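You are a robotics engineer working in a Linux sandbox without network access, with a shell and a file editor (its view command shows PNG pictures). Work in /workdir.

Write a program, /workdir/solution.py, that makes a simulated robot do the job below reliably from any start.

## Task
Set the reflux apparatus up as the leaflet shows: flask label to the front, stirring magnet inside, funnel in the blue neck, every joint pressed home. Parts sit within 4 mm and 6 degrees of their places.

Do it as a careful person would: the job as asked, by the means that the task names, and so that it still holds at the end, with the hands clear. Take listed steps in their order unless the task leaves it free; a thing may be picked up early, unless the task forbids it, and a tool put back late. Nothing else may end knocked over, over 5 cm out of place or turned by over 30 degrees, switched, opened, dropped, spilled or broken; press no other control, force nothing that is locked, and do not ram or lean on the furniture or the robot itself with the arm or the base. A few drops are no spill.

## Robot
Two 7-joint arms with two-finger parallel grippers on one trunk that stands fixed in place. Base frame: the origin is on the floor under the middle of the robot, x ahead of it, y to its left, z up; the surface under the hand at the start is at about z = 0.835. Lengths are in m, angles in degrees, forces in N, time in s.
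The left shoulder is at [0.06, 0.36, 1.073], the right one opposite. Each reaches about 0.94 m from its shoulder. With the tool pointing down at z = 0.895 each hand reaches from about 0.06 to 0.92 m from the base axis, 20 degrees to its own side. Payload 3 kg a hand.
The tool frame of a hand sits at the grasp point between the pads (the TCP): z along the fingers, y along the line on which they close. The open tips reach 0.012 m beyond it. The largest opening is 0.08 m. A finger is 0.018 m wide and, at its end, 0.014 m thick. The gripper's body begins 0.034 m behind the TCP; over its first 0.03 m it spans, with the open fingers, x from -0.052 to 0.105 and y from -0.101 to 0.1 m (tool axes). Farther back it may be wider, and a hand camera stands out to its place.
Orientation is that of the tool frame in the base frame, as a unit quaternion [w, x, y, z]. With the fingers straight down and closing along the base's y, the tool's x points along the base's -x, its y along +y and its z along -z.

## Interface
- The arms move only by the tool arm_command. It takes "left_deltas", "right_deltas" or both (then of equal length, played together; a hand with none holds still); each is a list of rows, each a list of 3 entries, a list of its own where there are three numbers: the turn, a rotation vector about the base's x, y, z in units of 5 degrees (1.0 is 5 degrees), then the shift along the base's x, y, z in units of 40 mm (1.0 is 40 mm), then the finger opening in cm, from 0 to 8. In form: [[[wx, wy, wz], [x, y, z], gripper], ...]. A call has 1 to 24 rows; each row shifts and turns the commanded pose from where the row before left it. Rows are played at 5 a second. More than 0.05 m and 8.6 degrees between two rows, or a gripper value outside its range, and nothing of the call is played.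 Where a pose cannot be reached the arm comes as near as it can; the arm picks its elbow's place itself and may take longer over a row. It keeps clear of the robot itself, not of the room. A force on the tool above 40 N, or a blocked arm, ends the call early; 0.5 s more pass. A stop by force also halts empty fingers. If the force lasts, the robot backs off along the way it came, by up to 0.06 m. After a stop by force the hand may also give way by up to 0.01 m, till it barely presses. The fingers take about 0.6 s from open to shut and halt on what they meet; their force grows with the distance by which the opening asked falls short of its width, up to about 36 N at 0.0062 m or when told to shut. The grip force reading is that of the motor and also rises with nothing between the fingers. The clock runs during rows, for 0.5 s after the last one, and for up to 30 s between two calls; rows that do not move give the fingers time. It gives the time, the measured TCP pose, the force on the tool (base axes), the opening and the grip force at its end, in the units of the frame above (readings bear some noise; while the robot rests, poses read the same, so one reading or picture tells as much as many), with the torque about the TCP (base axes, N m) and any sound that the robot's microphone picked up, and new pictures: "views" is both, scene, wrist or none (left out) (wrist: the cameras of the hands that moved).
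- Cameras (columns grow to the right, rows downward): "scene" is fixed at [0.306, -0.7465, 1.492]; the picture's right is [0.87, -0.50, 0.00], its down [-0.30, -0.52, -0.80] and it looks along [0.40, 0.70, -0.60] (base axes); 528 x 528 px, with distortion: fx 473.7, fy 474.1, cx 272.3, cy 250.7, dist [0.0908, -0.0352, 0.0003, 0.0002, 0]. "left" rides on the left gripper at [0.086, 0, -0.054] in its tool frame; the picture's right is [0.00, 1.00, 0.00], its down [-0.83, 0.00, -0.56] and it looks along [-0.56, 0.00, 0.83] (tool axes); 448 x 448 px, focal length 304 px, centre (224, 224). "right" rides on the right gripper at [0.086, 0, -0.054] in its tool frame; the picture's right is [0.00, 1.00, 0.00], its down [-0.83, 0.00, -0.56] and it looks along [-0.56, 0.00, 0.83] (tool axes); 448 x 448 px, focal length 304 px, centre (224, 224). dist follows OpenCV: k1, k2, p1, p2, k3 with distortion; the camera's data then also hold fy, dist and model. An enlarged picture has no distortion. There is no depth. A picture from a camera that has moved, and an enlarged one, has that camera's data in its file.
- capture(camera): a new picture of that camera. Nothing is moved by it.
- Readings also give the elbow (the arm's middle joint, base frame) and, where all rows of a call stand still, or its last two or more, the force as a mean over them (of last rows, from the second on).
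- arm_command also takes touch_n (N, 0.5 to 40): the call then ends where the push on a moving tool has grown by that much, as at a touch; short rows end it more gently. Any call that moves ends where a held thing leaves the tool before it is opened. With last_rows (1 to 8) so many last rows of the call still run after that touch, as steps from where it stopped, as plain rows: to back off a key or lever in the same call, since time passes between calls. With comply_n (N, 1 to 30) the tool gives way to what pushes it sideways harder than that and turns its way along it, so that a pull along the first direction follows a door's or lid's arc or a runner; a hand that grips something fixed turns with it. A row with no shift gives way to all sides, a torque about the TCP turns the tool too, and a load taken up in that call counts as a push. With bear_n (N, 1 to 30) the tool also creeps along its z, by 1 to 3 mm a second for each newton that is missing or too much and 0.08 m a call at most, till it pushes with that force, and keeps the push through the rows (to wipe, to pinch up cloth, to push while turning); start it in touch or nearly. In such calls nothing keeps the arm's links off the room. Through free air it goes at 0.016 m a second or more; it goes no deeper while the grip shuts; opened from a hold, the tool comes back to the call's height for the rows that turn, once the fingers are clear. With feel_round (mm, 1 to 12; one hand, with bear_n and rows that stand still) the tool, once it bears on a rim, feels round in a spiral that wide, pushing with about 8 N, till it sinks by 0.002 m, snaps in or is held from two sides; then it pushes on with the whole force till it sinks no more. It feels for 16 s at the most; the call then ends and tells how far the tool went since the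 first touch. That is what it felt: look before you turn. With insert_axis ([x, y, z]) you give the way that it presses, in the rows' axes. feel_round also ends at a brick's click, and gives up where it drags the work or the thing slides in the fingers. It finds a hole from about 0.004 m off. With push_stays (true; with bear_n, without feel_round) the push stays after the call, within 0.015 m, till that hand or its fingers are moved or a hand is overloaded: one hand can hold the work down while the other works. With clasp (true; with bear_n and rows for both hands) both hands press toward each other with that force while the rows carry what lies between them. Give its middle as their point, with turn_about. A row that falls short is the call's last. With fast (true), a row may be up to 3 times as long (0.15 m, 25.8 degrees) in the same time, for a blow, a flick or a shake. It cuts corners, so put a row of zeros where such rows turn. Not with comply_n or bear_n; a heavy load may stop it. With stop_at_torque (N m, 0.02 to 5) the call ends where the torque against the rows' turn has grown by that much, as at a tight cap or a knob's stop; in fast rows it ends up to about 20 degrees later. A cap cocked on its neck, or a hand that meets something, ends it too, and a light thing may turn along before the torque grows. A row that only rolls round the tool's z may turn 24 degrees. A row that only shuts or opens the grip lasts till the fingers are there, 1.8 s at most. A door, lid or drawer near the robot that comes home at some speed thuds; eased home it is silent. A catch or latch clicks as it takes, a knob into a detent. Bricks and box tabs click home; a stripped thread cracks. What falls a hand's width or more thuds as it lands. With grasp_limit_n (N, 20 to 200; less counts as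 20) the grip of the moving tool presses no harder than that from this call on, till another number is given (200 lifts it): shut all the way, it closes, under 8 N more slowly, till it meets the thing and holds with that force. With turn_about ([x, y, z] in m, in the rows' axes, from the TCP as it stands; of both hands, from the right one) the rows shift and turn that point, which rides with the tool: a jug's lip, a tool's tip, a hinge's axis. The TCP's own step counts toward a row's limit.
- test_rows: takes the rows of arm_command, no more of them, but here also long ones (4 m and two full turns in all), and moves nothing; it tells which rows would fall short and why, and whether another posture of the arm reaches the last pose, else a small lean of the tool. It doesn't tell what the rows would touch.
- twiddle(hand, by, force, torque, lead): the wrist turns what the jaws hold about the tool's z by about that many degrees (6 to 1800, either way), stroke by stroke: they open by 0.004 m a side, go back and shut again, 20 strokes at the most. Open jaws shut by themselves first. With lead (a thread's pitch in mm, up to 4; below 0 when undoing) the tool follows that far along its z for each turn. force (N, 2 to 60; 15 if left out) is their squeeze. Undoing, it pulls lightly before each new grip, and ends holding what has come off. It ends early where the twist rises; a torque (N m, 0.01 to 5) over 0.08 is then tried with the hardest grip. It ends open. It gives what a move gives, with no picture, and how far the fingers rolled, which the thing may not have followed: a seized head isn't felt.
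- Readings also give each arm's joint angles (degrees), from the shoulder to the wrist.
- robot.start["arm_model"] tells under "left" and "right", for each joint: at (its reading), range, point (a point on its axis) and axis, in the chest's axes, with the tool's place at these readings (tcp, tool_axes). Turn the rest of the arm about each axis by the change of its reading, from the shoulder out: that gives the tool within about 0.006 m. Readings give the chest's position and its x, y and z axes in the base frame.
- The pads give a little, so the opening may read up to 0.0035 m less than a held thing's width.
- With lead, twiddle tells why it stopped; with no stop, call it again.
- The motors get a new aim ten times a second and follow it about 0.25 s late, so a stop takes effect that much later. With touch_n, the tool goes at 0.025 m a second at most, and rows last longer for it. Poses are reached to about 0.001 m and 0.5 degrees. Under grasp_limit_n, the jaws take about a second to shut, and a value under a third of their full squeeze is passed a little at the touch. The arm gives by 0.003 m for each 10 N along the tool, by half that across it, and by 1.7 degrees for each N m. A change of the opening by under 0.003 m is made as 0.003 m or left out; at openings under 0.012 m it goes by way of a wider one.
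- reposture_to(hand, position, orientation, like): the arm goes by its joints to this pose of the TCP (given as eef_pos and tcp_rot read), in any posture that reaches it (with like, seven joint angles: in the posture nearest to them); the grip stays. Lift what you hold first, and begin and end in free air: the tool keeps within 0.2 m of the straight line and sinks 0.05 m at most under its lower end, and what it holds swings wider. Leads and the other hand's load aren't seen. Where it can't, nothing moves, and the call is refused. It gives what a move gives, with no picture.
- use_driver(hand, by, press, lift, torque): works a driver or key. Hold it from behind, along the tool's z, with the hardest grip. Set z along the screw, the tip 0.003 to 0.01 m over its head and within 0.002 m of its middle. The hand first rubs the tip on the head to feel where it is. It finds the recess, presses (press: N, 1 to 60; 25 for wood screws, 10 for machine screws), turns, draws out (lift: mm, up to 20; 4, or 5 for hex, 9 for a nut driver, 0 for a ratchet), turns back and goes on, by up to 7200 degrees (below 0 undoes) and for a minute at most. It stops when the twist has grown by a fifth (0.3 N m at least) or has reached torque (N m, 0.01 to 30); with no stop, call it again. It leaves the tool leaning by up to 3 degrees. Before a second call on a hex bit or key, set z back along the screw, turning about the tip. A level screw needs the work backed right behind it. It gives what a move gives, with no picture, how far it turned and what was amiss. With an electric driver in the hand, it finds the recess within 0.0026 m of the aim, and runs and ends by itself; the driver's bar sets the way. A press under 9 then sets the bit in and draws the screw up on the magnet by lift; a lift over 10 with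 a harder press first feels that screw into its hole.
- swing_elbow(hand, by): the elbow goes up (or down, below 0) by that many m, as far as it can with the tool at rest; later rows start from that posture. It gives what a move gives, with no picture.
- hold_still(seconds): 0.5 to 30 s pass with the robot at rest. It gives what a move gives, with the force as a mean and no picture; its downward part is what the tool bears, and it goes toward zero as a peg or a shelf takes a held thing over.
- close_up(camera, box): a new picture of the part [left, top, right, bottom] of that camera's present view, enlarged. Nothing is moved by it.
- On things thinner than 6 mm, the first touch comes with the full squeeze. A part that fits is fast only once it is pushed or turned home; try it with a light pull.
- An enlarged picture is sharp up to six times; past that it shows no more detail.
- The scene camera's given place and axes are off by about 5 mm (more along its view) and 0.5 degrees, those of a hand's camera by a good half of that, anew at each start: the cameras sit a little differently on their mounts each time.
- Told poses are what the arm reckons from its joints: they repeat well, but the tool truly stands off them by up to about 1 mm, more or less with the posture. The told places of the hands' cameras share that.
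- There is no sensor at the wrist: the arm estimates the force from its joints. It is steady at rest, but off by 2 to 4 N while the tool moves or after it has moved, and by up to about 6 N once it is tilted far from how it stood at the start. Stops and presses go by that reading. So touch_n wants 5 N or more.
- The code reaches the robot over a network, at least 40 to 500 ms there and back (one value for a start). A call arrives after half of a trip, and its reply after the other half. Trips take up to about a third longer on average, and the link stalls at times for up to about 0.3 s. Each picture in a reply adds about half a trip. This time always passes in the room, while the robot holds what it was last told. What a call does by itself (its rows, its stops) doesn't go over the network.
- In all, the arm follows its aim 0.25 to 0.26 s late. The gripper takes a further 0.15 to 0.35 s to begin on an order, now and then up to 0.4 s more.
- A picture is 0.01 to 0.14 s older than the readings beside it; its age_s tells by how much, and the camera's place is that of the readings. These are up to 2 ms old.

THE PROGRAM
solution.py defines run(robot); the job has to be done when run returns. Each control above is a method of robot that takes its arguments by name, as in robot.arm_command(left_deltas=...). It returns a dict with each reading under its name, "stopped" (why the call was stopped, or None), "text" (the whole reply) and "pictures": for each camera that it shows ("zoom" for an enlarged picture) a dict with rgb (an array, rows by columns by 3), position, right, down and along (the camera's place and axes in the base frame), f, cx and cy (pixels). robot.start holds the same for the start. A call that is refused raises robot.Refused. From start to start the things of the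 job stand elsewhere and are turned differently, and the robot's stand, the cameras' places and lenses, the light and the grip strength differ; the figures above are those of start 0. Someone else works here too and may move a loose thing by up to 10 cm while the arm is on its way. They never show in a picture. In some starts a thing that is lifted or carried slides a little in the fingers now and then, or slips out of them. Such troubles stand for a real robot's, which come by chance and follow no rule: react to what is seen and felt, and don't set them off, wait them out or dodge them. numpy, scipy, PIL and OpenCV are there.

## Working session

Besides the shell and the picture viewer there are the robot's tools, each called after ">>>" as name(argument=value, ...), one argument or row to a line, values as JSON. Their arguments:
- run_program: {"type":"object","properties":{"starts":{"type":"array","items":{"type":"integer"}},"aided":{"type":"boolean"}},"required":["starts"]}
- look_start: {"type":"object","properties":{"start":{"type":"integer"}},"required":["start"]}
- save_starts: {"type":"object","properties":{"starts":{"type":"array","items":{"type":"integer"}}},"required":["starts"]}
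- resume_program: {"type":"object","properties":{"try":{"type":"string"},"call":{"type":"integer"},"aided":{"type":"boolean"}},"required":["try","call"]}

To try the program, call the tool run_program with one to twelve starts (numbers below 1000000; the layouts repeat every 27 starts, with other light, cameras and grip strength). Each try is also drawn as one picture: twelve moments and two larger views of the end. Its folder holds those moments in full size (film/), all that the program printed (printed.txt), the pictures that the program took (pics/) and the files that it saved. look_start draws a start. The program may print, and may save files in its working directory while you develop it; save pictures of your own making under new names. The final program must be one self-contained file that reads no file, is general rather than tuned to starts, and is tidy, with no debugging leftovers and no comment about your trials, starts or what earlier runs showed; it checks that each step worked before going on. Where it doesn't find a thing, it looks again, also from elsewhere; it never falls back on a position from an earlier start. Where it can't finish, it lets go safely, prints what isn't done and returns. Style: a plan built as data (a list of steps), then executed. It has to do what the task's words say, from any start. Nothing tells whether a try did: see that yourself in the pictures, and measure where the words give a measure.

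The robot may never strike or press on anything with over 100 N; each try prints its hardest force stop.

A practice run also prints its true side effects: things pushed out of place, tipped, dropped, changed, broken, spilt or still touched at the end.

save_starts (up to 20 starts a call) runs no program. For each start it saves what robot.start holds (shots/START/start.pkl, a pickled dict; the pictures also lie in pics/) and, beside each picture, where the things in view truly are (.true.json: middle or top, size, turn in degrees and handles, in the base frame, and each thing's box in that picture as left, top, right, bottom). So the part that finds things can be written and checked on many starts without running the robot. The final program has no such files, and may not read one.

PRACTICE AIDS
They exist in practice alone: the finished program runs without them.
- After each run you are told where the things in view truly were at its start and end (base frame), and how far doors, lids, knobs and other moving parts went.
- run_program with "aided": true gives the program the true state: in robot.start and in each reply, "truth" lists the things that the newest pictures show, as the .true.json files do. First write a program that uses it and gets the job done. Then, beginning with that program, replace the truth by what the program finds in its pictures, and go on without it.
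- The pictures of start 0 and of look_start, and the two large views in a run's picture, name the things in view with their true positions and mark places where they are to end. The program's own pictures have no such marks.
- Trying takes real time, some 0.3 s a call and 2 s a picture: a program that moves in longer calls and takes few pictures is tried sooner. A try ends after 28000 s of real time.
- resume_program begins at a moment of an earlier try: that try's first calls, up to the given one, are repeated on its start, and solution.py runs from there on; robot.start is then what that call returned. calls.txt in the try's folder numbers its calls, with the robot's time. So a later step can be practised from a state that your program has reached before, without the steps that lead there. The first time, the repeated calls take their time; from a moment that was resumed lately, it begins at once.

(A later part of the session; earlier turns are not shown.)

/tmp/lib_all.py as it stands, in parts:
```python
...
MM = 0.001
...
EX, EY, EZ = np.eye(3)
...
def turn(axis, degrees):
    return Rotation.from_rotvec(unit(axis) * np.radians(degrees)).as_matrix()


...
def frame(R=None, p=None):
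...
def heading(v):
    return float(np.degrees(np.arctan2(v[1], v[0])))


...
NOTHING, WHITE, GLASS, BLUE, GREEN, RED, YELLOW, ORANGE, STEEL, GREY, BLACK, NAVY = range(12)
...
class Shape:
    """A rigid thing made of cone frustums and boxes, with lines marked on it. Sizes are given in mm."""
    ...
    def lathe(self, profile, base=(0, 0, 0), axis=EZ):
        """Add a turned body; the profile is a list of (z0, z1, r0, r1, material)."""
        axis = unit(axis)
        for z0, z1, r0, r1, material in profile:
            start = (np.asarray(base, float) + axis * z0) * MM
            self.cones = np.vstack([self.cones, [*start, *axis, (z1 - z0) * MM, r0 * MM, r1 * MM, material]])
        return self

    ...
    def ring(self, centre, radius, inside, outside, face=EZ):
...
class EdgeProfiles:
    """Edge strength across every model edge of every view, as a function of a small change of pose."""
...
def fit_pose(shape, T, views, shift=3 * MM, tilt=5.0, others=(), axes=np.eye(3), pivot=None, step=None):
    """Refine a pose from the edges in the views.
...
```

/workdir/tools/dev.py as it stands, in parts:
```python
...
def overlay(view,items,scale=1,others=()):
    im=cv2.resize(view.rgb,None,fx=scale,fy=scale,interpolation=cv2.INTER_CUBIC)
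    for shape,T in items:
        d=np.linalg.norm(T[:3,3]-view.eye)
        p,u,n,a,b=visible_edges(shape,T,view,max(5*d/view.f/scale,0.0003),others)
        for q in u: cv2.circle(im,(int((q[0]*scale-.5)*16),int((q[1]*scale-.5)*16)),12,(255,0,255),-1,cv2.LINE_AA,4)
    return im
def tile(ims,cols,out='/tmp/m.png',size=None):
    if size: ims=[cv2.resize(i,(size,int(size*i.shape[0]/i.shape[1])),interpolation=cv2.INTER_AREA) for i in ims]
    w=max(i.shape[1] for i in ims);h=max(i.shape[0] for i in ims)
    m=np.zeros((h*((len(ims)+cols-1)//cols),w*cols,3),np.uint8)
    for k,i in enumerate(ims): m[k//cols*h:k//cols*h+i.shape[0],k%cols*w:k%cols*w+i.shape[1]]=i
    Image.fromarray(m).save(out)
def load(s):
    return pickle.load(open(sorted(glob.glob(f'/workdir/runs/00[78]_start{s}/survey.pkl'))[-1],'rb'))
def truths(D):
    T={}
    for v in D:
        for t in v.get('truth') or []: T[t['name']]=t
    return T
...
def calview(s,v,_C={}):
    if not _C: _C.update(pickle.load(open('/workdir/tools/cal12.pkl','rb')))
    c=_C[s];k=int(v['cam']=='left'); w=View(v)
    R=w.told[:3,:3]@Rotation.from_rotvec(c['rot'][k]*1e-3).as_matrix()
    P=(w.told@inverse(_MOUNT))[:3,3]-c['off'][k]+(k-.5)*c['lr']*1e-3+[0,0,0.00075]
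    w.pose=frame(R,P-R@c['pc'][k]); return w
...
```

View /workdir/start0/pics/000_scene.png

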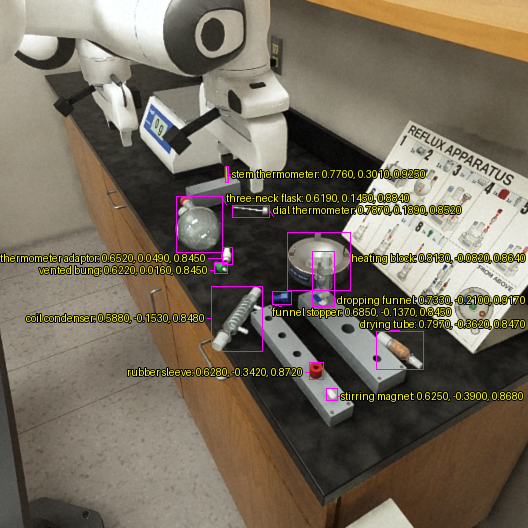

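```bash
cd /workdir; cat solution.py | tail -50; ls runs/007_start0 runs/007_start0/pics | head -40; ls runs/00[2346]_start0; cat tools/tab.py; python3 tools/tab.py | head -100
```

```text
            s.st=s.r.arm_command(**{h+'_deltas':rows[i:i+24]},**k)
            if s.st['stopped']: print('STOP',s.st['stopped']); break
        return s.st
    def go(s,h,p,R=None,g=None,step=0.04,ang=8,**k):
        return s.play(h,s.rows(h,p,R,g,step,ang),**k)
CAMP=np.array([0.086,0,-0.054]); 
def proj(pic,P):
    d=np.asarray(P,float)-pic['position']; z=d@pic['along']
    return np.stack([pic['cx']+pic['f']*(d@pic['right'])/z,pic['cy']+pic['f']*(d@pic['down'])/z],-1)
def viewpose(target,dist,az,el):
    # camera looks at target heading az, el below horizontal
    R=rv([0,0,az])@rv([0,el-56,0])@DOWN
    al=R@np.array([-0.5626,0,0.8267])
    c=np.array(target)-dist*al
    return c-R@CAMP,R
def zoom(b,cam,P,size):
    pic=b.pic[cam]
    u=proj(pic,P); d=(np.array(P)-pic['position'])@pic['along']; s=max(37,size/2*pic['f']/d)
    n=pic['rgb'].shape[0]
    u=np.clip(u,s,n-s)
    return b.r.close_up(camera=cam,box=[int(u[0]-s),int(u[1]-s),int(u[0]+s),int(u[1]+s)])
import pickle
def run(robot):
    b=Bot(robot); b.pic={}; D=[]; seen={}
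    def keep(r,h,tag):
        pic=r['pictures'].get('zoom') or r['pictures'][h]
        D.append(dict(pic,tag=tag,cam=h,pose=b.pose(h) if h!='scene' else None,q=b.st.get(h+'_joint angles'),w=b.st.get(h+'_grip_width'),truth=r.get('truth')))
    keep(robot.start,'scene','start')
    for h,sg in(('right',-1),('left',1)):
        o='left' if h=='right' else 'right'
        b.go(o,[0.40,-sg*0.42,1.2],DOWN)
        P={'right':[(0.56,-0.50,0), (0.56,-0.22,0), (0.69,-0.10,-90), (0.70,-0.36,-90), (0.70,-0.40,0), (0.70,-0.58,90), (0.70,-0.30,90), (0.69,-0.12,20)],
           'left':[(0.56,0.27,0), (0.56,0.0,0), (0.69,0.08,90), (0.70,0.22,0), (0.70,0.36,-90), (0.69,0.10,-90)]}[h]
        for x,y,az in P:
            r=b.go(h,[x,y,1.14],rv([0,0,az])@DOWN)
            r=robot.arm_command(**{h+'_deltas':[[[0,0,0],[0,0,0],8]]},views='wrist'); b.st=r; b.pic[h]=r['pictures'][h]
            keep(r,h,'survey')
            for t in r['truth']:
                if 'size' not in t or max(t['size'])>0.2: continue
                u=proj(b.pic[h],t['centre']); n=seen.setdefault(t['name'],[])
                if 60<u[0]<388 and 30<u[1]<290 and az not in n and len(n)<3:
                    n.append(az); keep(zoom(b,h,t['centre'],max(t['size'])*1.15+0.02),h,t['name'])
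        for box in([10,290,160,440],[288,290,438,440]):
            keep(robot.close_up(camera=h,box=box),h,'finger')
        b.st=robot.arm_command(**{h+'_deltas':[[[0,0,0],[0,0,0],2]]*6})
        for box in([80,290,230,440],[218,290,368,440]):
            keep(robot.close_up(camera=h,box=box),h,'finger')
    b.go('left',[0.4,0.42,1.2],DOWN)
    keep(robot.capture(camera='scene'),'scene','clear')
    pickle.dump(D,open('survey.pkl','wb'))
runs/007_start0:
calls.txt
film
film.png
pics
printed.txt
solution.py
survey.pkl

runs/007_start0/pics:
000_left.json
000_left.png
000_right.json
000_right.png
000_scene.json
000_scene.png
003_right.json
003_right.png
004_zoom.json
004_zoom.png
006_zoom.json
006_zoom.png
007_zoom.json
007_zoom.png
009_right.json
009_right.png
010_zoom.json
010_zoom.png
011_zoom.json
011_zoom.png
012_zoom.json
012_zoom.png
013_zoom.json
013_zoom.png
016_right.json
016_right.png
017_zoom.json
017_zoom.png
018_zoom.json
018_zoom.png
runs/002_start0:
calls.txt
film
film.png
pics
printed.txt
solution.py

runs/003_start0:
calls.txt
film
film.png
pics
printed.txt
solution.py

runs/004_start0:
calls.txt
film
film.png
pics
printed.txt
solution.py

runs/006_start0:
calls.txt
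film
film.png
pics
printed.txt
solution.py
survey.pkl
import json,glob,pickle,collections
T=collections.defaultdict(dict)
for s in range(27):
    for f in glob.glob(f'shots/{s}/pics/*.true.json'):
        for t in json.load(open(f))['things']:
            T[t['name']][s]=t
for n in T:
    print(n)
    for s,t in T[n].items(): print('  ',s,t['centre'],t['size'],'yaw',t['yaw'],'tilt',t['tilt'],t['foot_top_z'],{k:v for k,v in t.items() if k not in('name','centre','size','yaw','tilt','foot_top_z','box')} or '')
heating block
   0 [0.813, -0.082, 0.864] [0.131, 0.135, 0.058] yaw -76.0 tilt 0 [0.835, 0.893] 
   1 [0.792, -0.078, 0.864] [0.131, 0.135, 0.058] yaw -13.0 tilt 0 [0.835, 0.893] 
   2 [0.766, -0.129, 0.864] [0.131, 0.135, 0.058] yaw 83.0 tilt 0 [0.835, 0.893] 
   3 [0.795, -0.07, 0.864] [0.131, 0.135, 0.058] yaw -90.0 tilt 0 [0.835, 0.893] 
   4 [0.944, 0.099, 0.864] [0.131, 0.135, 0.058] yaw -88.0 tilt 0 [0.835, 0.893] 
   5 [0.743, -0.03, 0.864] [0.131, 0.135, 0.058] yaw -90.0 tilt 0 [0.835, 0.893] 
   6 [0.609, -0.167, 0.864] [0.131, 0.135, 0.058] yaw 175.0 tilt 0 [0.835, 0.893] 
   7 [0.743, -0.03, 0.864] [0.131, 0.135, 0.058] yaw -90.0 tilt 0 [0.835, 0.893] 
   8 [0.683, -0.011, 0.864] [0.131, 0.135, 0.058] yaw -152.0 tilt 0 [0.835, 0.893] 
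   9 [0.799, -0.06, 0.864] [0.131, 0.135, 0.058] yaw -179.0 tilt 0 [0.835, 0.893] 
   10 [0.823, -0.092, 0.864] [0.131, 0.135, 0.058] yaw 93.0 tilt 0 [0.835, 0.893] 
   11 [0.644, -0.056, 0.864] [0.131, 0.135, 0.058] yaw -175.0 tilt 0 [0.835, 0.893] 
   12 [0.811, -0.207, 0.864] [0.131, 0.135, 0.058] yaw -131.0 tilt 0 [0.835, 0.893] 
   13 [0.887, 0.113, 0.864] [0.131, 0.135, 0.058] yaw 95.0 tilt 0 [0.835, 0.893] 
   14 [0.807, -0.021, 0.864] [0.131, 0.135, 0.058] yaw -118.0 tilt 0 [0.835, 0.893] 
   15 [0.661, -0.177, 0.864] [0.131, 0.135, 0.058] yaw 108.0 tilt 0 [0.835, 0.893] 
   16 [0.787, -0.068, 0.864] [0.131, 0.135, 0.058] yaw 167.0 tilt 0 [0.835, 0.893] 
   17 [0.777, -0.047, 0.864] [0.131, 0.135, 0.058] yaw 57.0 tilt 0 [0.835, 0.893] 
   18 [0.577, -0.244, 0.864] [0.131, 0.135, 0.058] yaw 106.0 tilt 0 [0.835, 0.893] 
   19 [0.787, -0.058, 0.864] [0.131, 0.135, 0.058] yaw 23.0 tilt 0 [0.835, 0.893] 
stirring magnet
   0 [0.625, -0.39, 0.868] [0.019, 0.01, 0.01] yaw -90.0 tilt 0 [0.863, 0.873] 
   1 [0.626, -0.415, 0.868] [0.019, 0.01, 0.01] yaw -90.0 tilt 0 [0.863, 0.873] 
   2 [0.624, -0.415, 0.868] [0.019, 0.01, 0.01] yaw -116.0 tilt 0 [0.863, 0.873] 
   3 [0.679, -0.307, 0.868] [0.019, 0.01, 0.01] yaw 132.0 tilt 0 [0.863, 0.873] 
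   4 [0.616, -0.377, 0.868] [0.019, 0.01, 0.01] yaw -9.0 tilt 0 [0.863, 0.873] 
   5 [0.614, -0.293, 0.868] [0.019, 0.01, 0.01] yaw -69.0 tilt 0 [0.863, 0.873] 
   6 [0.625, -0.54, 0.868] [0.019, 0.01, 0.01] yaw -90.0 tilt 0 [0.863, 0.873] 
   7 [0.625, -0.39, 0.868] [0.019, 0.01, 0.01] yaw -90.0 tilt 0 [0.863, 0.873] 
   8 [0.675, -0.39, 0.868] [0.019, 0.01, 0.01] yaw -90.0 tilt 0 [0.863, 0.873] 
   9 [0.625, -0.44, 0.868] [0.019, 0.01, 0.01] yaw -90.0 tilt 0 [0.863, 0.873] 
   10 [0.632, -0.421, 0.868] [0.019, 0.01, 0.01] yaw -172.0 tilt 0 [0.863, 0.873] 
   11 [0.625, -0.39, 0.868] [0.019, 0.01, 0.01] yaw -90.0 tilt 0 [0.863, 0.873] 
   12 [0.625, -0.54, 0.868] [0.019, 0.01, 0.01] yaw -90.0 tilt 0 [0.863, 0.873] 
   13 [0.625, -0.39, 0.868] [0.019, 0.01, 0.01] yaw -90.0 tilt 0 [0.863, 0.873] 
   14 [0.625, -0.44, 0.868] [0.019, 0.01, 0.01] yaw -90.0 tilt 0 [0.863, 0.873] 
   15 [0.625, -0.54, 0.868] [0.019, 0.01, 0.01] yaw -90.0 tilt 0 [0.863, 0.873] 
   16 [0.636, -0.458, 0.868] [0.019, 0.01, 0.01] yaw 127.0 tilt 0 [0.863, 0.873] 
   17 [0.614, -0.401, 0.868] [0.019, 0.01, 0.01] yaw -65.0 tilt 0 [0.863, 0.873] 
   18 [0.575, -0.59, 0.868] [0.019, 0.01, 0.01] yaw -90.0 tilt 0 [0.863, 0.873] 
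   19 [0.625, -0.39, 0.868] [0.019, 0.01, 0.01] yaw -90.0 tilt 0 [0.863, 0.873] 
dial thermometer
   0 [0.787, 0.189, 0.852] [0.032, 0.032, 0.094] yaw 51.0 tilt 92 [0.835, 0.87] 
   1 [0.905, 0.073, 0.852] [0.032, 0.032, 0.094] yaw 133.0 tilt 92 [0.835, 0.87] 
   2 [0.839, 0.244, 0.852] [0.032, 0.032, 0.094] yaw 55.0 tilt 92 [0.835, 0.87] 
   3 [0.827, 0.21, 0.852] [0.032, 0.032, 0.094] yaw 105.0 tilt 92 [0.835, 0.87] 
   4 [0.818, 0.274, 0.852] [0.032, 0.032, 0.094] yaw -64.0 tilt 92 [0.835, 0.87] 
   5 [0.712, 0.074, 0.852] [0.032, 0.032, 0.094] yaw 60.0 tilt 92 [0.835, 0.87] 
   6 [0.847, -0.034, 0.852] [0.032, 0.032, 0.094] yaw 139.0 tilt 92 [0.835, 0.87] 
   7 [0.898, 0.124, 0.852] [0.032, 0.032, 0.094] yaw -63.0 tilt 92 [0.835, 0.87] 
   8 [0.655, 0.252, 0.852] [0.032, 0.032, 0.094] yaw -23.0 tilt 92 [0.835, 0.87] 
   9 [0.605, -0.055, 0.852] [0.032, 0.032, 0.094] yaw 129.0 tilt 92 [0.835, 0.87] 
   10 [0.853, 0.25, 0.852] [0.032, 0.032, 0.094] yaw -163.0 tilt 92 [0.835, 0.87] 
   11 [0.586, 0.139, 0.852] [0.032, 0.032, 0.094] yaw -137.0 tilt 92 [0.835, 0.87] 
   12 [0.901, -0.045, 0.852] [0.032, 0.032, 0.094] yaw -19.0 tilt 92 [0.835, 0.87] 
   13 [0.768, 0.377, 0.852] [0.032, 0.032, 0.094] yaw 79.0 tilt 92 [0.835, 0.87] 
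   14 [0.788, 0.204, 0.852] [0.032, 0.032, 0.094] yaw 115.0 tilt 92 [0.835, 0.87] 
   15 [0.833, -0.262, 0.845] [0.032, 0.032, 0.094] yaw -180.0 tilt 80 [0.815, 0.874] 
   16 [0.602, 0.23, 0.852] [0.032, 0.032, 0.094] yaw -129.0 tilt 92 [0.835, 0.87] 
   17 [0.71, 0.36, 0.852] [0.032, 0.032, 0.094] yaw 63.0 tilt 92 [0.835, 0.87] 
   18 [0.618, 0.183, 0.852] [0.032, 0.032, 0.094] yaw -84.0 tilt 92 [0.835, 0.87] 
   19 [0.797, 0.098, 0.852] [0.032, 0.032, 0.094] yaw -88.0 tilt 92 [0.835, 0.87] 
three-neck flask
   0 [0.619, 0.145, 0.884] [0.1, 0.1, 0.135] yaw 91.0 tilt 92 [0.832, 0.937] 
   1 [0.736, 0.113, 0.884] [0.1, 0.1, 0.135] yaw -105.0 tilt 92 [0.832, 0.937] 
   2 [0.693, 0.05, 0.884] [0.1, 0.1, 0.135] yaw -173.0 tilt 92 [0.832, 0.937] 
   3 [0.751, 0.104, 0.884] [0.1, 0.1, 0.135] yaw 179.0 tilt 92 [0.832, 0.937] 
   4 [0.689, 0.032, 0.884] [0.1, 0.1, 0.135] yaw -128.0 tilt 92 [0.832, 0.937] 
   5 [0.685, 0.214, 0.884] [0.1, 0.1, 0.135] yaw -26.0 tilt 92 [0.832, 0.937] 
   6 [0.658, 0.024, 0.884] [0.1, 0.1, 0.135] yaw -152.0 tilt 92 [0.832, 0.937] 
   7 [0.697, 0.14, 0.884] [0.1, 0.1, 0.135] yaw -25.0 tilt 92 [0.832, 0.937] 
   8 [0.792, 0.178, 0.902] [0.1, 0.1, 0.135] yaw -118.0 tilt 0 [0.835, 0.97] 
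   9 [0.697, 0.115, 0.884] [0.1, 0.1, 0.135] yaw -133.0 tilt 92 [0.832, 0.937] 
   10 [0.793, 0.061, 0.884] [0.1, 0.1, 0.135] yaw -18.0 tilt 92 [0.832, 0.937] 
   11 [0.722, 0.175, 0.902] [0.1, 0.1, 0.135] yaw -62.0 tilt 0 [0.835, 0.97] 
   12 [0.642, -0.036, 0.884] [0.1, 0.1, 0.135] yaw -80.0 tilt 92 [0.832, 0.937] 
   13 [0.67, 0.226, 0.884] [0.1, 0.1, 0.135] yaw 131.0 tilt 92 [0.832, 0.937] 
   14 [0.692, 0.146, 0.884] [0.1, 0.1, 0.135] yaw -175.0 tilt 92 [0.832, 0.937] 
   15 [0.643, 0.029, 0.902] [0.1, 0.1, 0.135] yaw -49.0 tilt 0 [0.835, 0.97] 
   16 [0.715, 0.149, 0.902] [0.1, 0.1, 0.135] yaw -95.0 tilt 0 [0.835, 0.97] 
   17 [0.679, 0.164, 0.884] [0.1, 0.1, 0.135] yaw -5.0 tilt 92 [0.832, 0.937] 
   18 [0.592, -0.038, 0.902] [0.1, 0.1, 0.135] yaw -96.0 tilt 0 [0.835, 0.97] 
   19 [0.648, 0.168, 0.884] [0.1, 0.1, 0.135] yaw -8.0 tilt 92 [0.832, 0.937] 
thermometer adaptor
   0 [0.652, 0.049, 0.845] [0.019, 0.019, 0.047] yaw 61.0 tilt 90 [0.835, 0.854] 
   1 [0.674, -0.134, 0.845] [0.019, 0.019, 0.047] yaw 19.0 tilt 90 [0.835, 0.854] 
   2 [0.79, -0.381, 0.845] [0.019, 0.019, 0.047] yaw 147.0 tilt 90 [0.835, 0.854] 
   3 [0.87, -0.416, 0.845] [0.019, 0.019, 0.047] yaw -93.0 tilt 90 [0.835, 0.854] 
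   4 [0.785, -0.313, 0.845] [0.019, 0.019, 0.047] yaw 66.0 tilt 90 [0.835, 0.854] 
   5 [0.622, 0.061, 0.845] [0.019, 0.019, 0.047] yaw -14.0 tilt 90 [0.835, 0.854] 
   6 [0.79, -0.383, 0.845] [0.019, 0.019, 0.047] yaw 24.0 tilt 90 [0.835, 0.854] 
   7 [0.625, -0.118, 0.845] [0.019, 0.019, 0.047] yaw -86.0 tilt 90 [0.835, 0.854] 
   8 [0.835, -0.341, 0.845] [0.019, 0.019, 0.047] yaw 64.0 tilt 90 [0.835, 0.854] 
   9 [0.821, -0.181, 0.845] [0.019, 0.019, 0.047] yaw 81.0 tilt 90 [0.835, 0.854] 
   10 [0.584, -0.435, 0.845] [0.019, 0.019, 0.047] yaw -128.0 tilt 90 [0.835, 0.854] 
   11 [0.699, 0.055, 0.845] [0.019, 0.019, 0.047] yaw 61.0 tilt 90 [0.835, 0.854] 
   12 [0.657, -0.143, 0.845] [0.019, 0.019, 0.047] yaw -179.0 tilt 90 [0.835, 0.854] 
   13 [0.811, -0.139, 0.845] [0.019, 0.019, 0.047] yaw -117.0 tilt 90 [0.831, 0.858] 
   14 [0.578, -0.454, 0.845] [0.019, 0.019, 0.047] yaw -29.0 tilt 90 [0.835, 0.854] Traceback (most recent call last):
  File "/workdir/tools/tab.py", line 9, in <module>
    for s,t in T[n].items(): print('  ',s,t['centre'],t['size'],'yaw',t['yaw'],'tilt',t['tilt'],t['foot_top_z'],{k:v for k,v in t.items() if k not in('name','centre','size','yaw','tilt','foot_top_z','box')} or '')
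                             ~~~~~^^^^^^^^^^^^^^^^^^^^^^^^^^^^^^^^^^^^^^^^^^^^^^^^^^^^^^^^^^^^^^^^^^^^^^^^^^^^^^^^^^^^^^^^^^^^^^^^^^^^^^^^^^^^^^^^^^^^^^^^^^^^^^^^^^^^^^^^^^^^^^^^^^^^^^^^^^^^^^^^^^^^^^^^^^^^^^^^^^^
BrokenPipeError: [Errno 32] Broken pipe
```

```bash
cd /workdir; ls runs/002_start0/pics runs/003_start0/pics runs/004_start0/pics | grep png | tr '\n' ' '; cat tools/mont.py; tail -15 runs/003_start0/solution.py
```

```text
000_left.png 000_right.png 000_scene.png 001_zoom.png 002_zoom.png 003_zoom.png 004_zoom.png 005_zoom.png 006_zoom.png 007_zoom.png 008_zoom.png 000_left.png 000_right.png 000_scene.png 001_right.png 001_scene.png 002_zoom.png 003_zoom.png 004_zoom.png 005_zoom.png 006_zoom.png 007_zoom.png 008_zoom.png 009_zoom.png 010_zoom.png 000_left.png 000_right.png 000_scene.png 002_right.png 003_zoom.png 005_right.png 006_zoom.png 009_right.png 010_zoom.png 012_right.png 013_zoom.png 015_right.png 016_zoom.png 019_right.png 020_zoom.png 022_right.png 023_zoom.png 027_left.png 028_zoom.png 030_left.png 031_zoom.png 033_left.png 034_zoom.png 036_left.png 037_zoom.png 040_left.png 041_zoom.png import sys
from PIL import Image
def mont(files,out,cols=3,size=None):
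    ims=[Image.open(f).convert('RGB') for f in files]
    if size: ims=[i.resize((size,int(size*i.height/i.width)),Image.LANCZOS) for i in ims]
    w=max(i.width for i in ims);h=max(i.height for i in ims)
    rows=(len(ims)+cols-1)//cols
    m=Image.new('RGB',(w*cols,h*rows))
    for k,i in enumerate(ims): m.paste(i,(k%cols*w,k//cols*h))
    m.save(out)
if __name__=='__main__':
    mont(sys.argv[4:],sys.argv[1],int(sys.argv[2]),int(sys.argv[3]))
        return [[list(map(float,w/n/5)),list(map(float,d/n/0.04)),float(s.g[h])] for _ in range(n)]
    def play(s,h,rows,**k):
        for i in range(0,len(rows),24):
            s.st=s.r.arm_command(**{h+'_deltas':rows[i:i+24]},**k)
            if s.st['stopped']: print('STOP',s.st['stopped']); break
        return s.st
    def go(s,h,p,R=None,g=None,step=0.04,ang=8,**k):
        return s.play(h,s.rows(h,p,R,g,step,ang),**k)
def run(robot):
    b=Bot(robot)
    r=b.go('right',[0.74,-0.25,1.17],rv([0,-25,0])@DOWN,g=8,views='both')
    print(r['text'])
    for x in (60,170,280):
        for y in (60,170,280):
            robot.close_up(camera='right',box=[x,y,x+120,y+120])
```

```bash
cd /workdir; python3 tools/mont.py /tmp/m.png 3 448 runs/003_start0/pics/001_right.png runs/003_start0/pics/00[2-9]_zoom.png
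```

```text
(no output)
```

View /tmp/m.png

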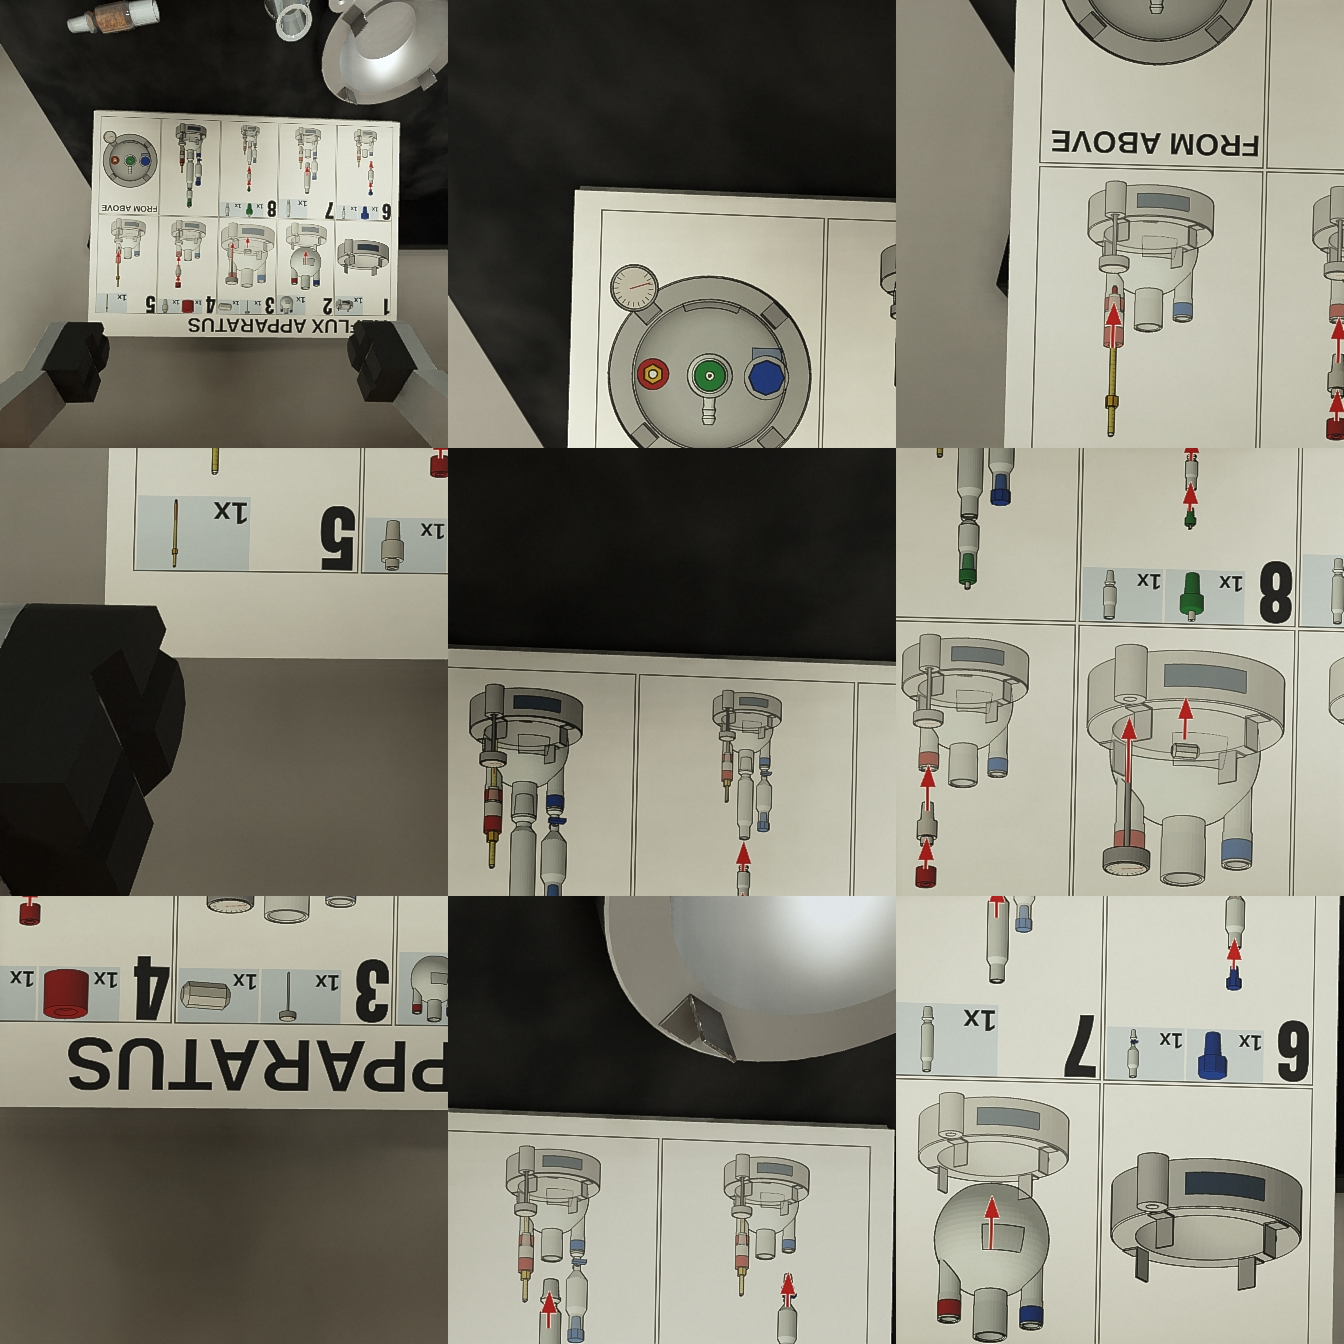

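```bash
cd /workdir; cat > /tmp/t.py <<'E'
exec(open('/workdir/tools/dev.py').read())
ims=[]
for s in (8,11):
    D=load(s);T=truths(D);t=T['three-neck flask'];print(t)
    for v in D:
        if v['tag']=='three-neck flask': ims.append(v['rgb'])
tile(ims,3)
E
python3 /tmp/t.py
```

```text
{'name': 'three-neck flask', 'centre': [0.792, 0.178, 0.902], 'size': [0.1, 0.1, 0.135], 'yaw': -118.0, 'tilt': 0, 'foot_top_z': [0.835, 0.97]}
{'name': 'three-neck flask', 'centre': [0.722, 0.175, 0.902], 'size': [0.1, 0.1, 0.135], 'yaw': -62.0, 'tilt': 0, 'foot_top_z': [0.835, 0.97]}
```

View /tmp/m.png

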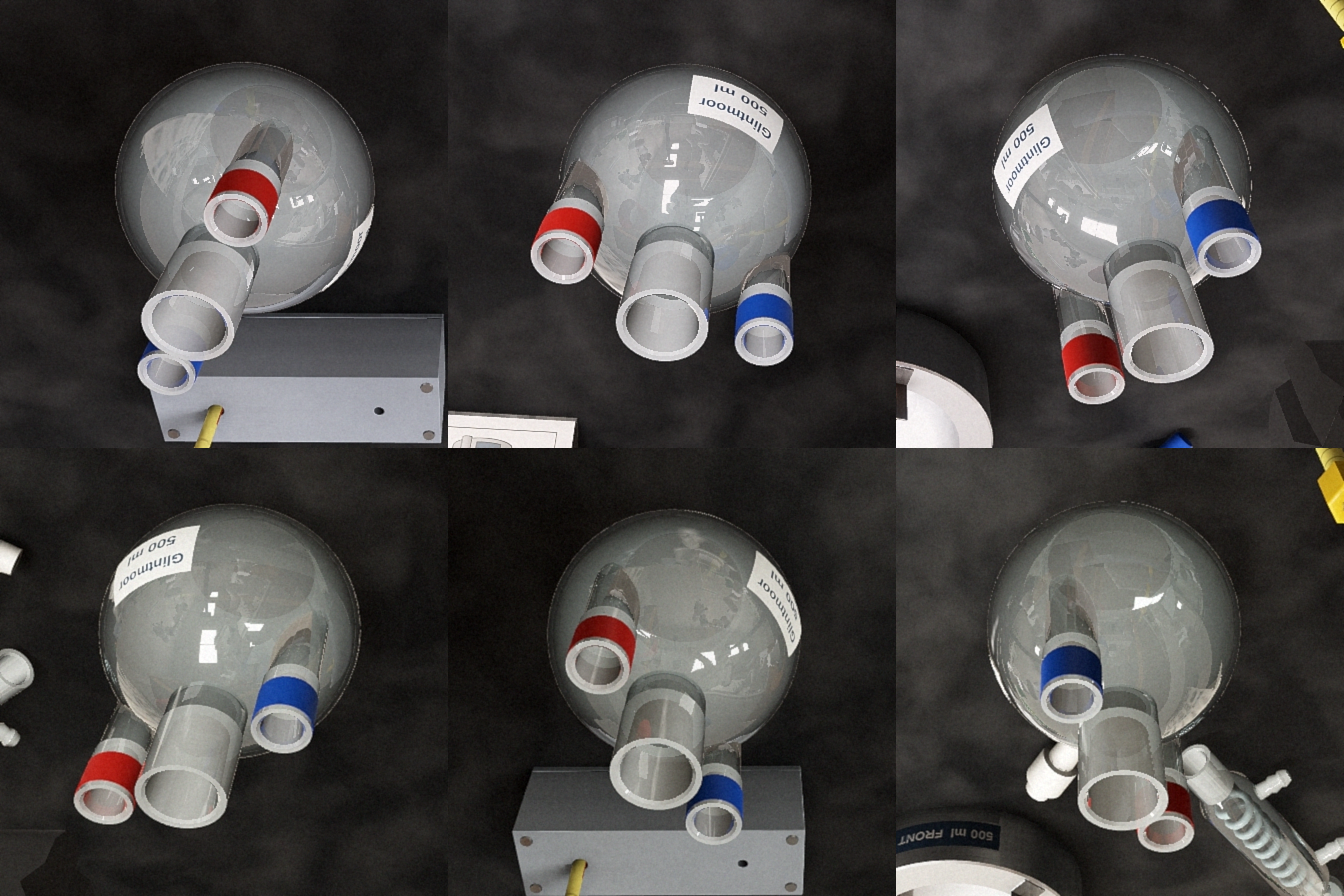

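```bash
cd /workdir; cat >> tools/dev.py <<'E'
def edge_score(shape,cases,step=0.0015):
    tot=0;n=0
    for views,T in cases:
        e=EdgeProfiles(shape,T,views,T[:3,3],0.5*MM,step,())
        tot+=np.sqrt(e.raw[:,e.BINS]*e.strength[:,e.BINS]).sum();n+=len(e.raw)
    return tot/n
def tune(make,P,cases,keys=None,rounds=3,span=(1.5,0.6,0.3),step=0.0015,**kw):
    for r in range(rounds):
        sh=make(**P)
        F=[fit_pose(sh,T,views,**kw) for views,T in cases]
        cases[:]=[(c[0],f.pose) for c,f in zip(cases,F)]
        print('q',np.array([f.quality for f in F]))
        for k in keys or P:
            ds=np.linspace(-span[r],span[r],7)
            sc=[edge_score(make(**{**P,k:P[k]+d}),cases,step) for d in ds]
            P[k]=round(float(P[k]+ds[int(np.argmax(sc))]),2)
        print(P,flush=True)
    return P
def upright(t):
    return frame(turn(EZ,t['yaw']-90),[t['centre'][0],t['centre'][1],t['foot_top_z'][0]])
E
cat > /tmp/t.py <<'E'
exec(open('/workdir/tools/dev.py').read())
def make(zc=46,R=50,top=135,rn=14.5,ri=11.9,zf=106,ys=35,st=120,rs=9.8,rsi=7.3,b1=117,b0=103,sf=97):
    s=Shape()
    a=np.radians(np.linspace(np.degrees(np.arcsin(-zc/R)),np.degrees(np.arccos(rn/R)),15))
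    s.lathe([(zc+R*np.sin(p),zc+R*np.sin(q),R*np.cos(p),R*np.cos(q),GLASS) for p,q in zip(a,a[1:])])
    s.lathe([(88,zf,rn,rn,GLASS),(zf,top,rn,rn,WHITE)]).ring((0,0,top),ri,GLASS,WHITE)
    for y,c in((-ys,BLUE),(ys,RED)):
        s.lathe([(65,sf,rs,rs,GLASS),(sf,b0,rs,rs,WHITE),(b0,b1,rs+.2,rs+.2,c),(b1,st,rs,rs,WHITE)],(0,y,0)).ring((0,y,st),rsi,GLASS,WHITE)
    return s
cases=[]
for s in (8,11):
    D=load(s);t=truths(D)['three-neck flask']
    cases.append(([calview(s,v) for v in D if v['tag']=='three-neck flask'],upright(t)))
import inspect
P={k:v.default for k,v in inspect.signature(make).parameters.items()}
tile([overlay(v,[(make(**P),T)]) for V,T in cases for v in V],3,'/tmp/m0.png')
P=tune(make,P,cases,shift=[1e-3,1e-3,1e-4],tilt=[.01,.01,2],span=(3,0.9,0.3))
print([c[1][:3,3] for c in cases],[heading(c[1][:3,0]) for c in cases])
tile([overlay(v,[(make(**P),T)]) for V,T in cases for v in V],3)
E
time python3 /tmp/t.py
```

```text
q [0.432 0.421]
{'zc': 47.0, 'R': 50.0, 'top': 135.0, 'rn': 14.5, 'ri': 11.9, 'zf': 106.0, 'ys': 36.0, 'st': 123.0, 'rs': 7.8, 'rsi': 7.3, 'b1': 117.0, 'b0': 103.0, 'sf': 97.0}
q [0.483 0.438]
{'zc': 47.0, 'R': 50.0, 'top': 135.0, 'rn': 14.5, 'ri': 12.2, 'zf': 106.0, 'ys': 36.9, 'st': 122.1, 'rs': 8.4, 'rsi': 7.6, 'b1': 117.9, 'b0': 103.9, 'sf': 97.3}
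q [0.518 0.471]
{'zc': 47.1, 'R': 50.0, 'top': 135.0, 'rn': 14.5, 'ri': 12.1, 'zf': 106.1, 'ys': 37.2, 'st': 121.9, 'rs': 8.5, 'rsi': 7.6, 'b1': 118.2, 'b0': 104.0, 'sf': 97.0}
[array([0.791, 0.178, 0.835]), array([0.721, 0.175, 0.835])] [150.3149039726903, -152.389607953516]/tmp/lib_all.py:210: RuntimeWarning: invalid value encountered in scalar divide
  cos = (r0 + (r1 - r0) / length * e[2]) / max(e[0], 1e-9)

real	0m55.200s
user	0m53.080s
sys	0m3.031s
```

View /tmp/m.png

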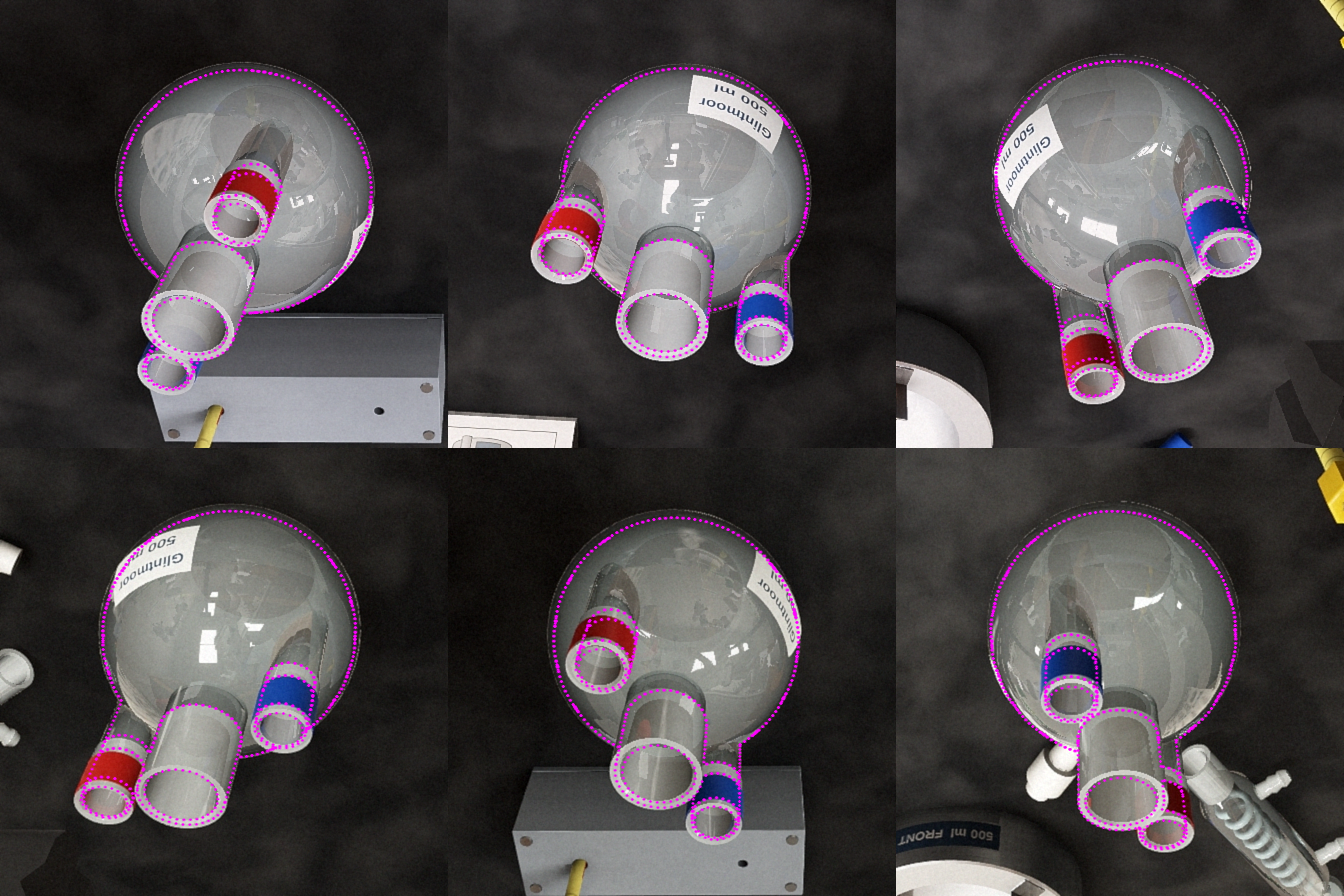

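```bash
cd /workdir; sed -i 's/zc=46,R=50,top=135,rn=14.5,ri=11.9,zf=106,ys=35,st=120,rs=9.8,rsi=7.3,b1=117,b0=103,sf=97/zc=43,R=50,top=135,rn=14.5,ri=12.1,zf=106,ys=38,st=122,rs=10,rsi=7.4,b1=118,b0=104,sf=97/; s/span=(3,0.9,0.3)/span=(1.5,0.6,0.3)/' /tmp/t.py; (time python3 /tmp/t.py) 2>&1 | grep -v Warn &
cat > /tmp/t2.py <<'E'
exec(open('/workdir/tools/dev.py').read())
ims=[]
for s in (5,6,8):
    D=load(s);T=truths(D);t=T['heating block'];print(t)
    for v in D:
        if v['tag']=='heating block': ims.append(v['rgb'])
tile(ims,3,'/tmp/m2.png')
E
python3 /tmp/t2.py; wait
```

```text
{'name': 'heating block', 'centre': [0.743, -0.03, 0.864], 'size': [0.131, 0.135, 0.058], 'yaw': -90.0, 'tilt': 0, 'foot_top_z': [0.835, 0.893]}
{'name': 'heating block', 'centre': [0.609, -0.167, 0.864], 'size': [0.131, 0.135, 0.058], 'yaw': 175.0, 'tilt': 0, 'foot_top_z': [0.835, 0.893]}
{'name': 'heating block', 'centre': [0.683, -0.011, 0.864], 'size': [0.131, 0.135, 0.058], 'yaw': -152.0, 'tilt': 0, 'foot_top_z': [0.835, 0.893]}
q [0.5   0.461]
{'zc': 43.5, 'R': 51.5, 'top': 136.0, 'rn': 15.0, 'ri': 13.6, 'zf': 106.0, 'ys': 38.5, 'st': 122.0, 'rs': 10.0, 'rsi': 7.4, 'b1': 119.5, 'b0': 105.5, 'sf': 97.5}
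q [0.672 0.621]
{'zc': 43.3, 'R': 51.9, 'top': 135.8, 'rn': 15.0, 'ri': 13.4, 'zf': 106.0, 'ys': 37.9, 'st': 122.6, 'rs': 9.8, 'rsi': 6.8, 'b1': 119.7, 'b0': 105.7, 'sf': 98.1}
q [0.754 0.679]
{'zc': 43.6, 'R': 52.1, 'top': 135.5, 'rn': 15.2, 'ri': 13.3, 'zf': 106.2, 'ys': 38.0, 'st': 122.8, 'rs': 9.9, 'rsi': 6.5, 'b1': 119.7, 'b0': 105.8, 'sf': 98.4}
[array([0.792, 0.177, 0.835]), array([0.722, 0.175, 0.835])] [151.49338884844371, -152.30096066420217]

real	1m1.059s
user	0m57.564s
sys	0m4.111s
```

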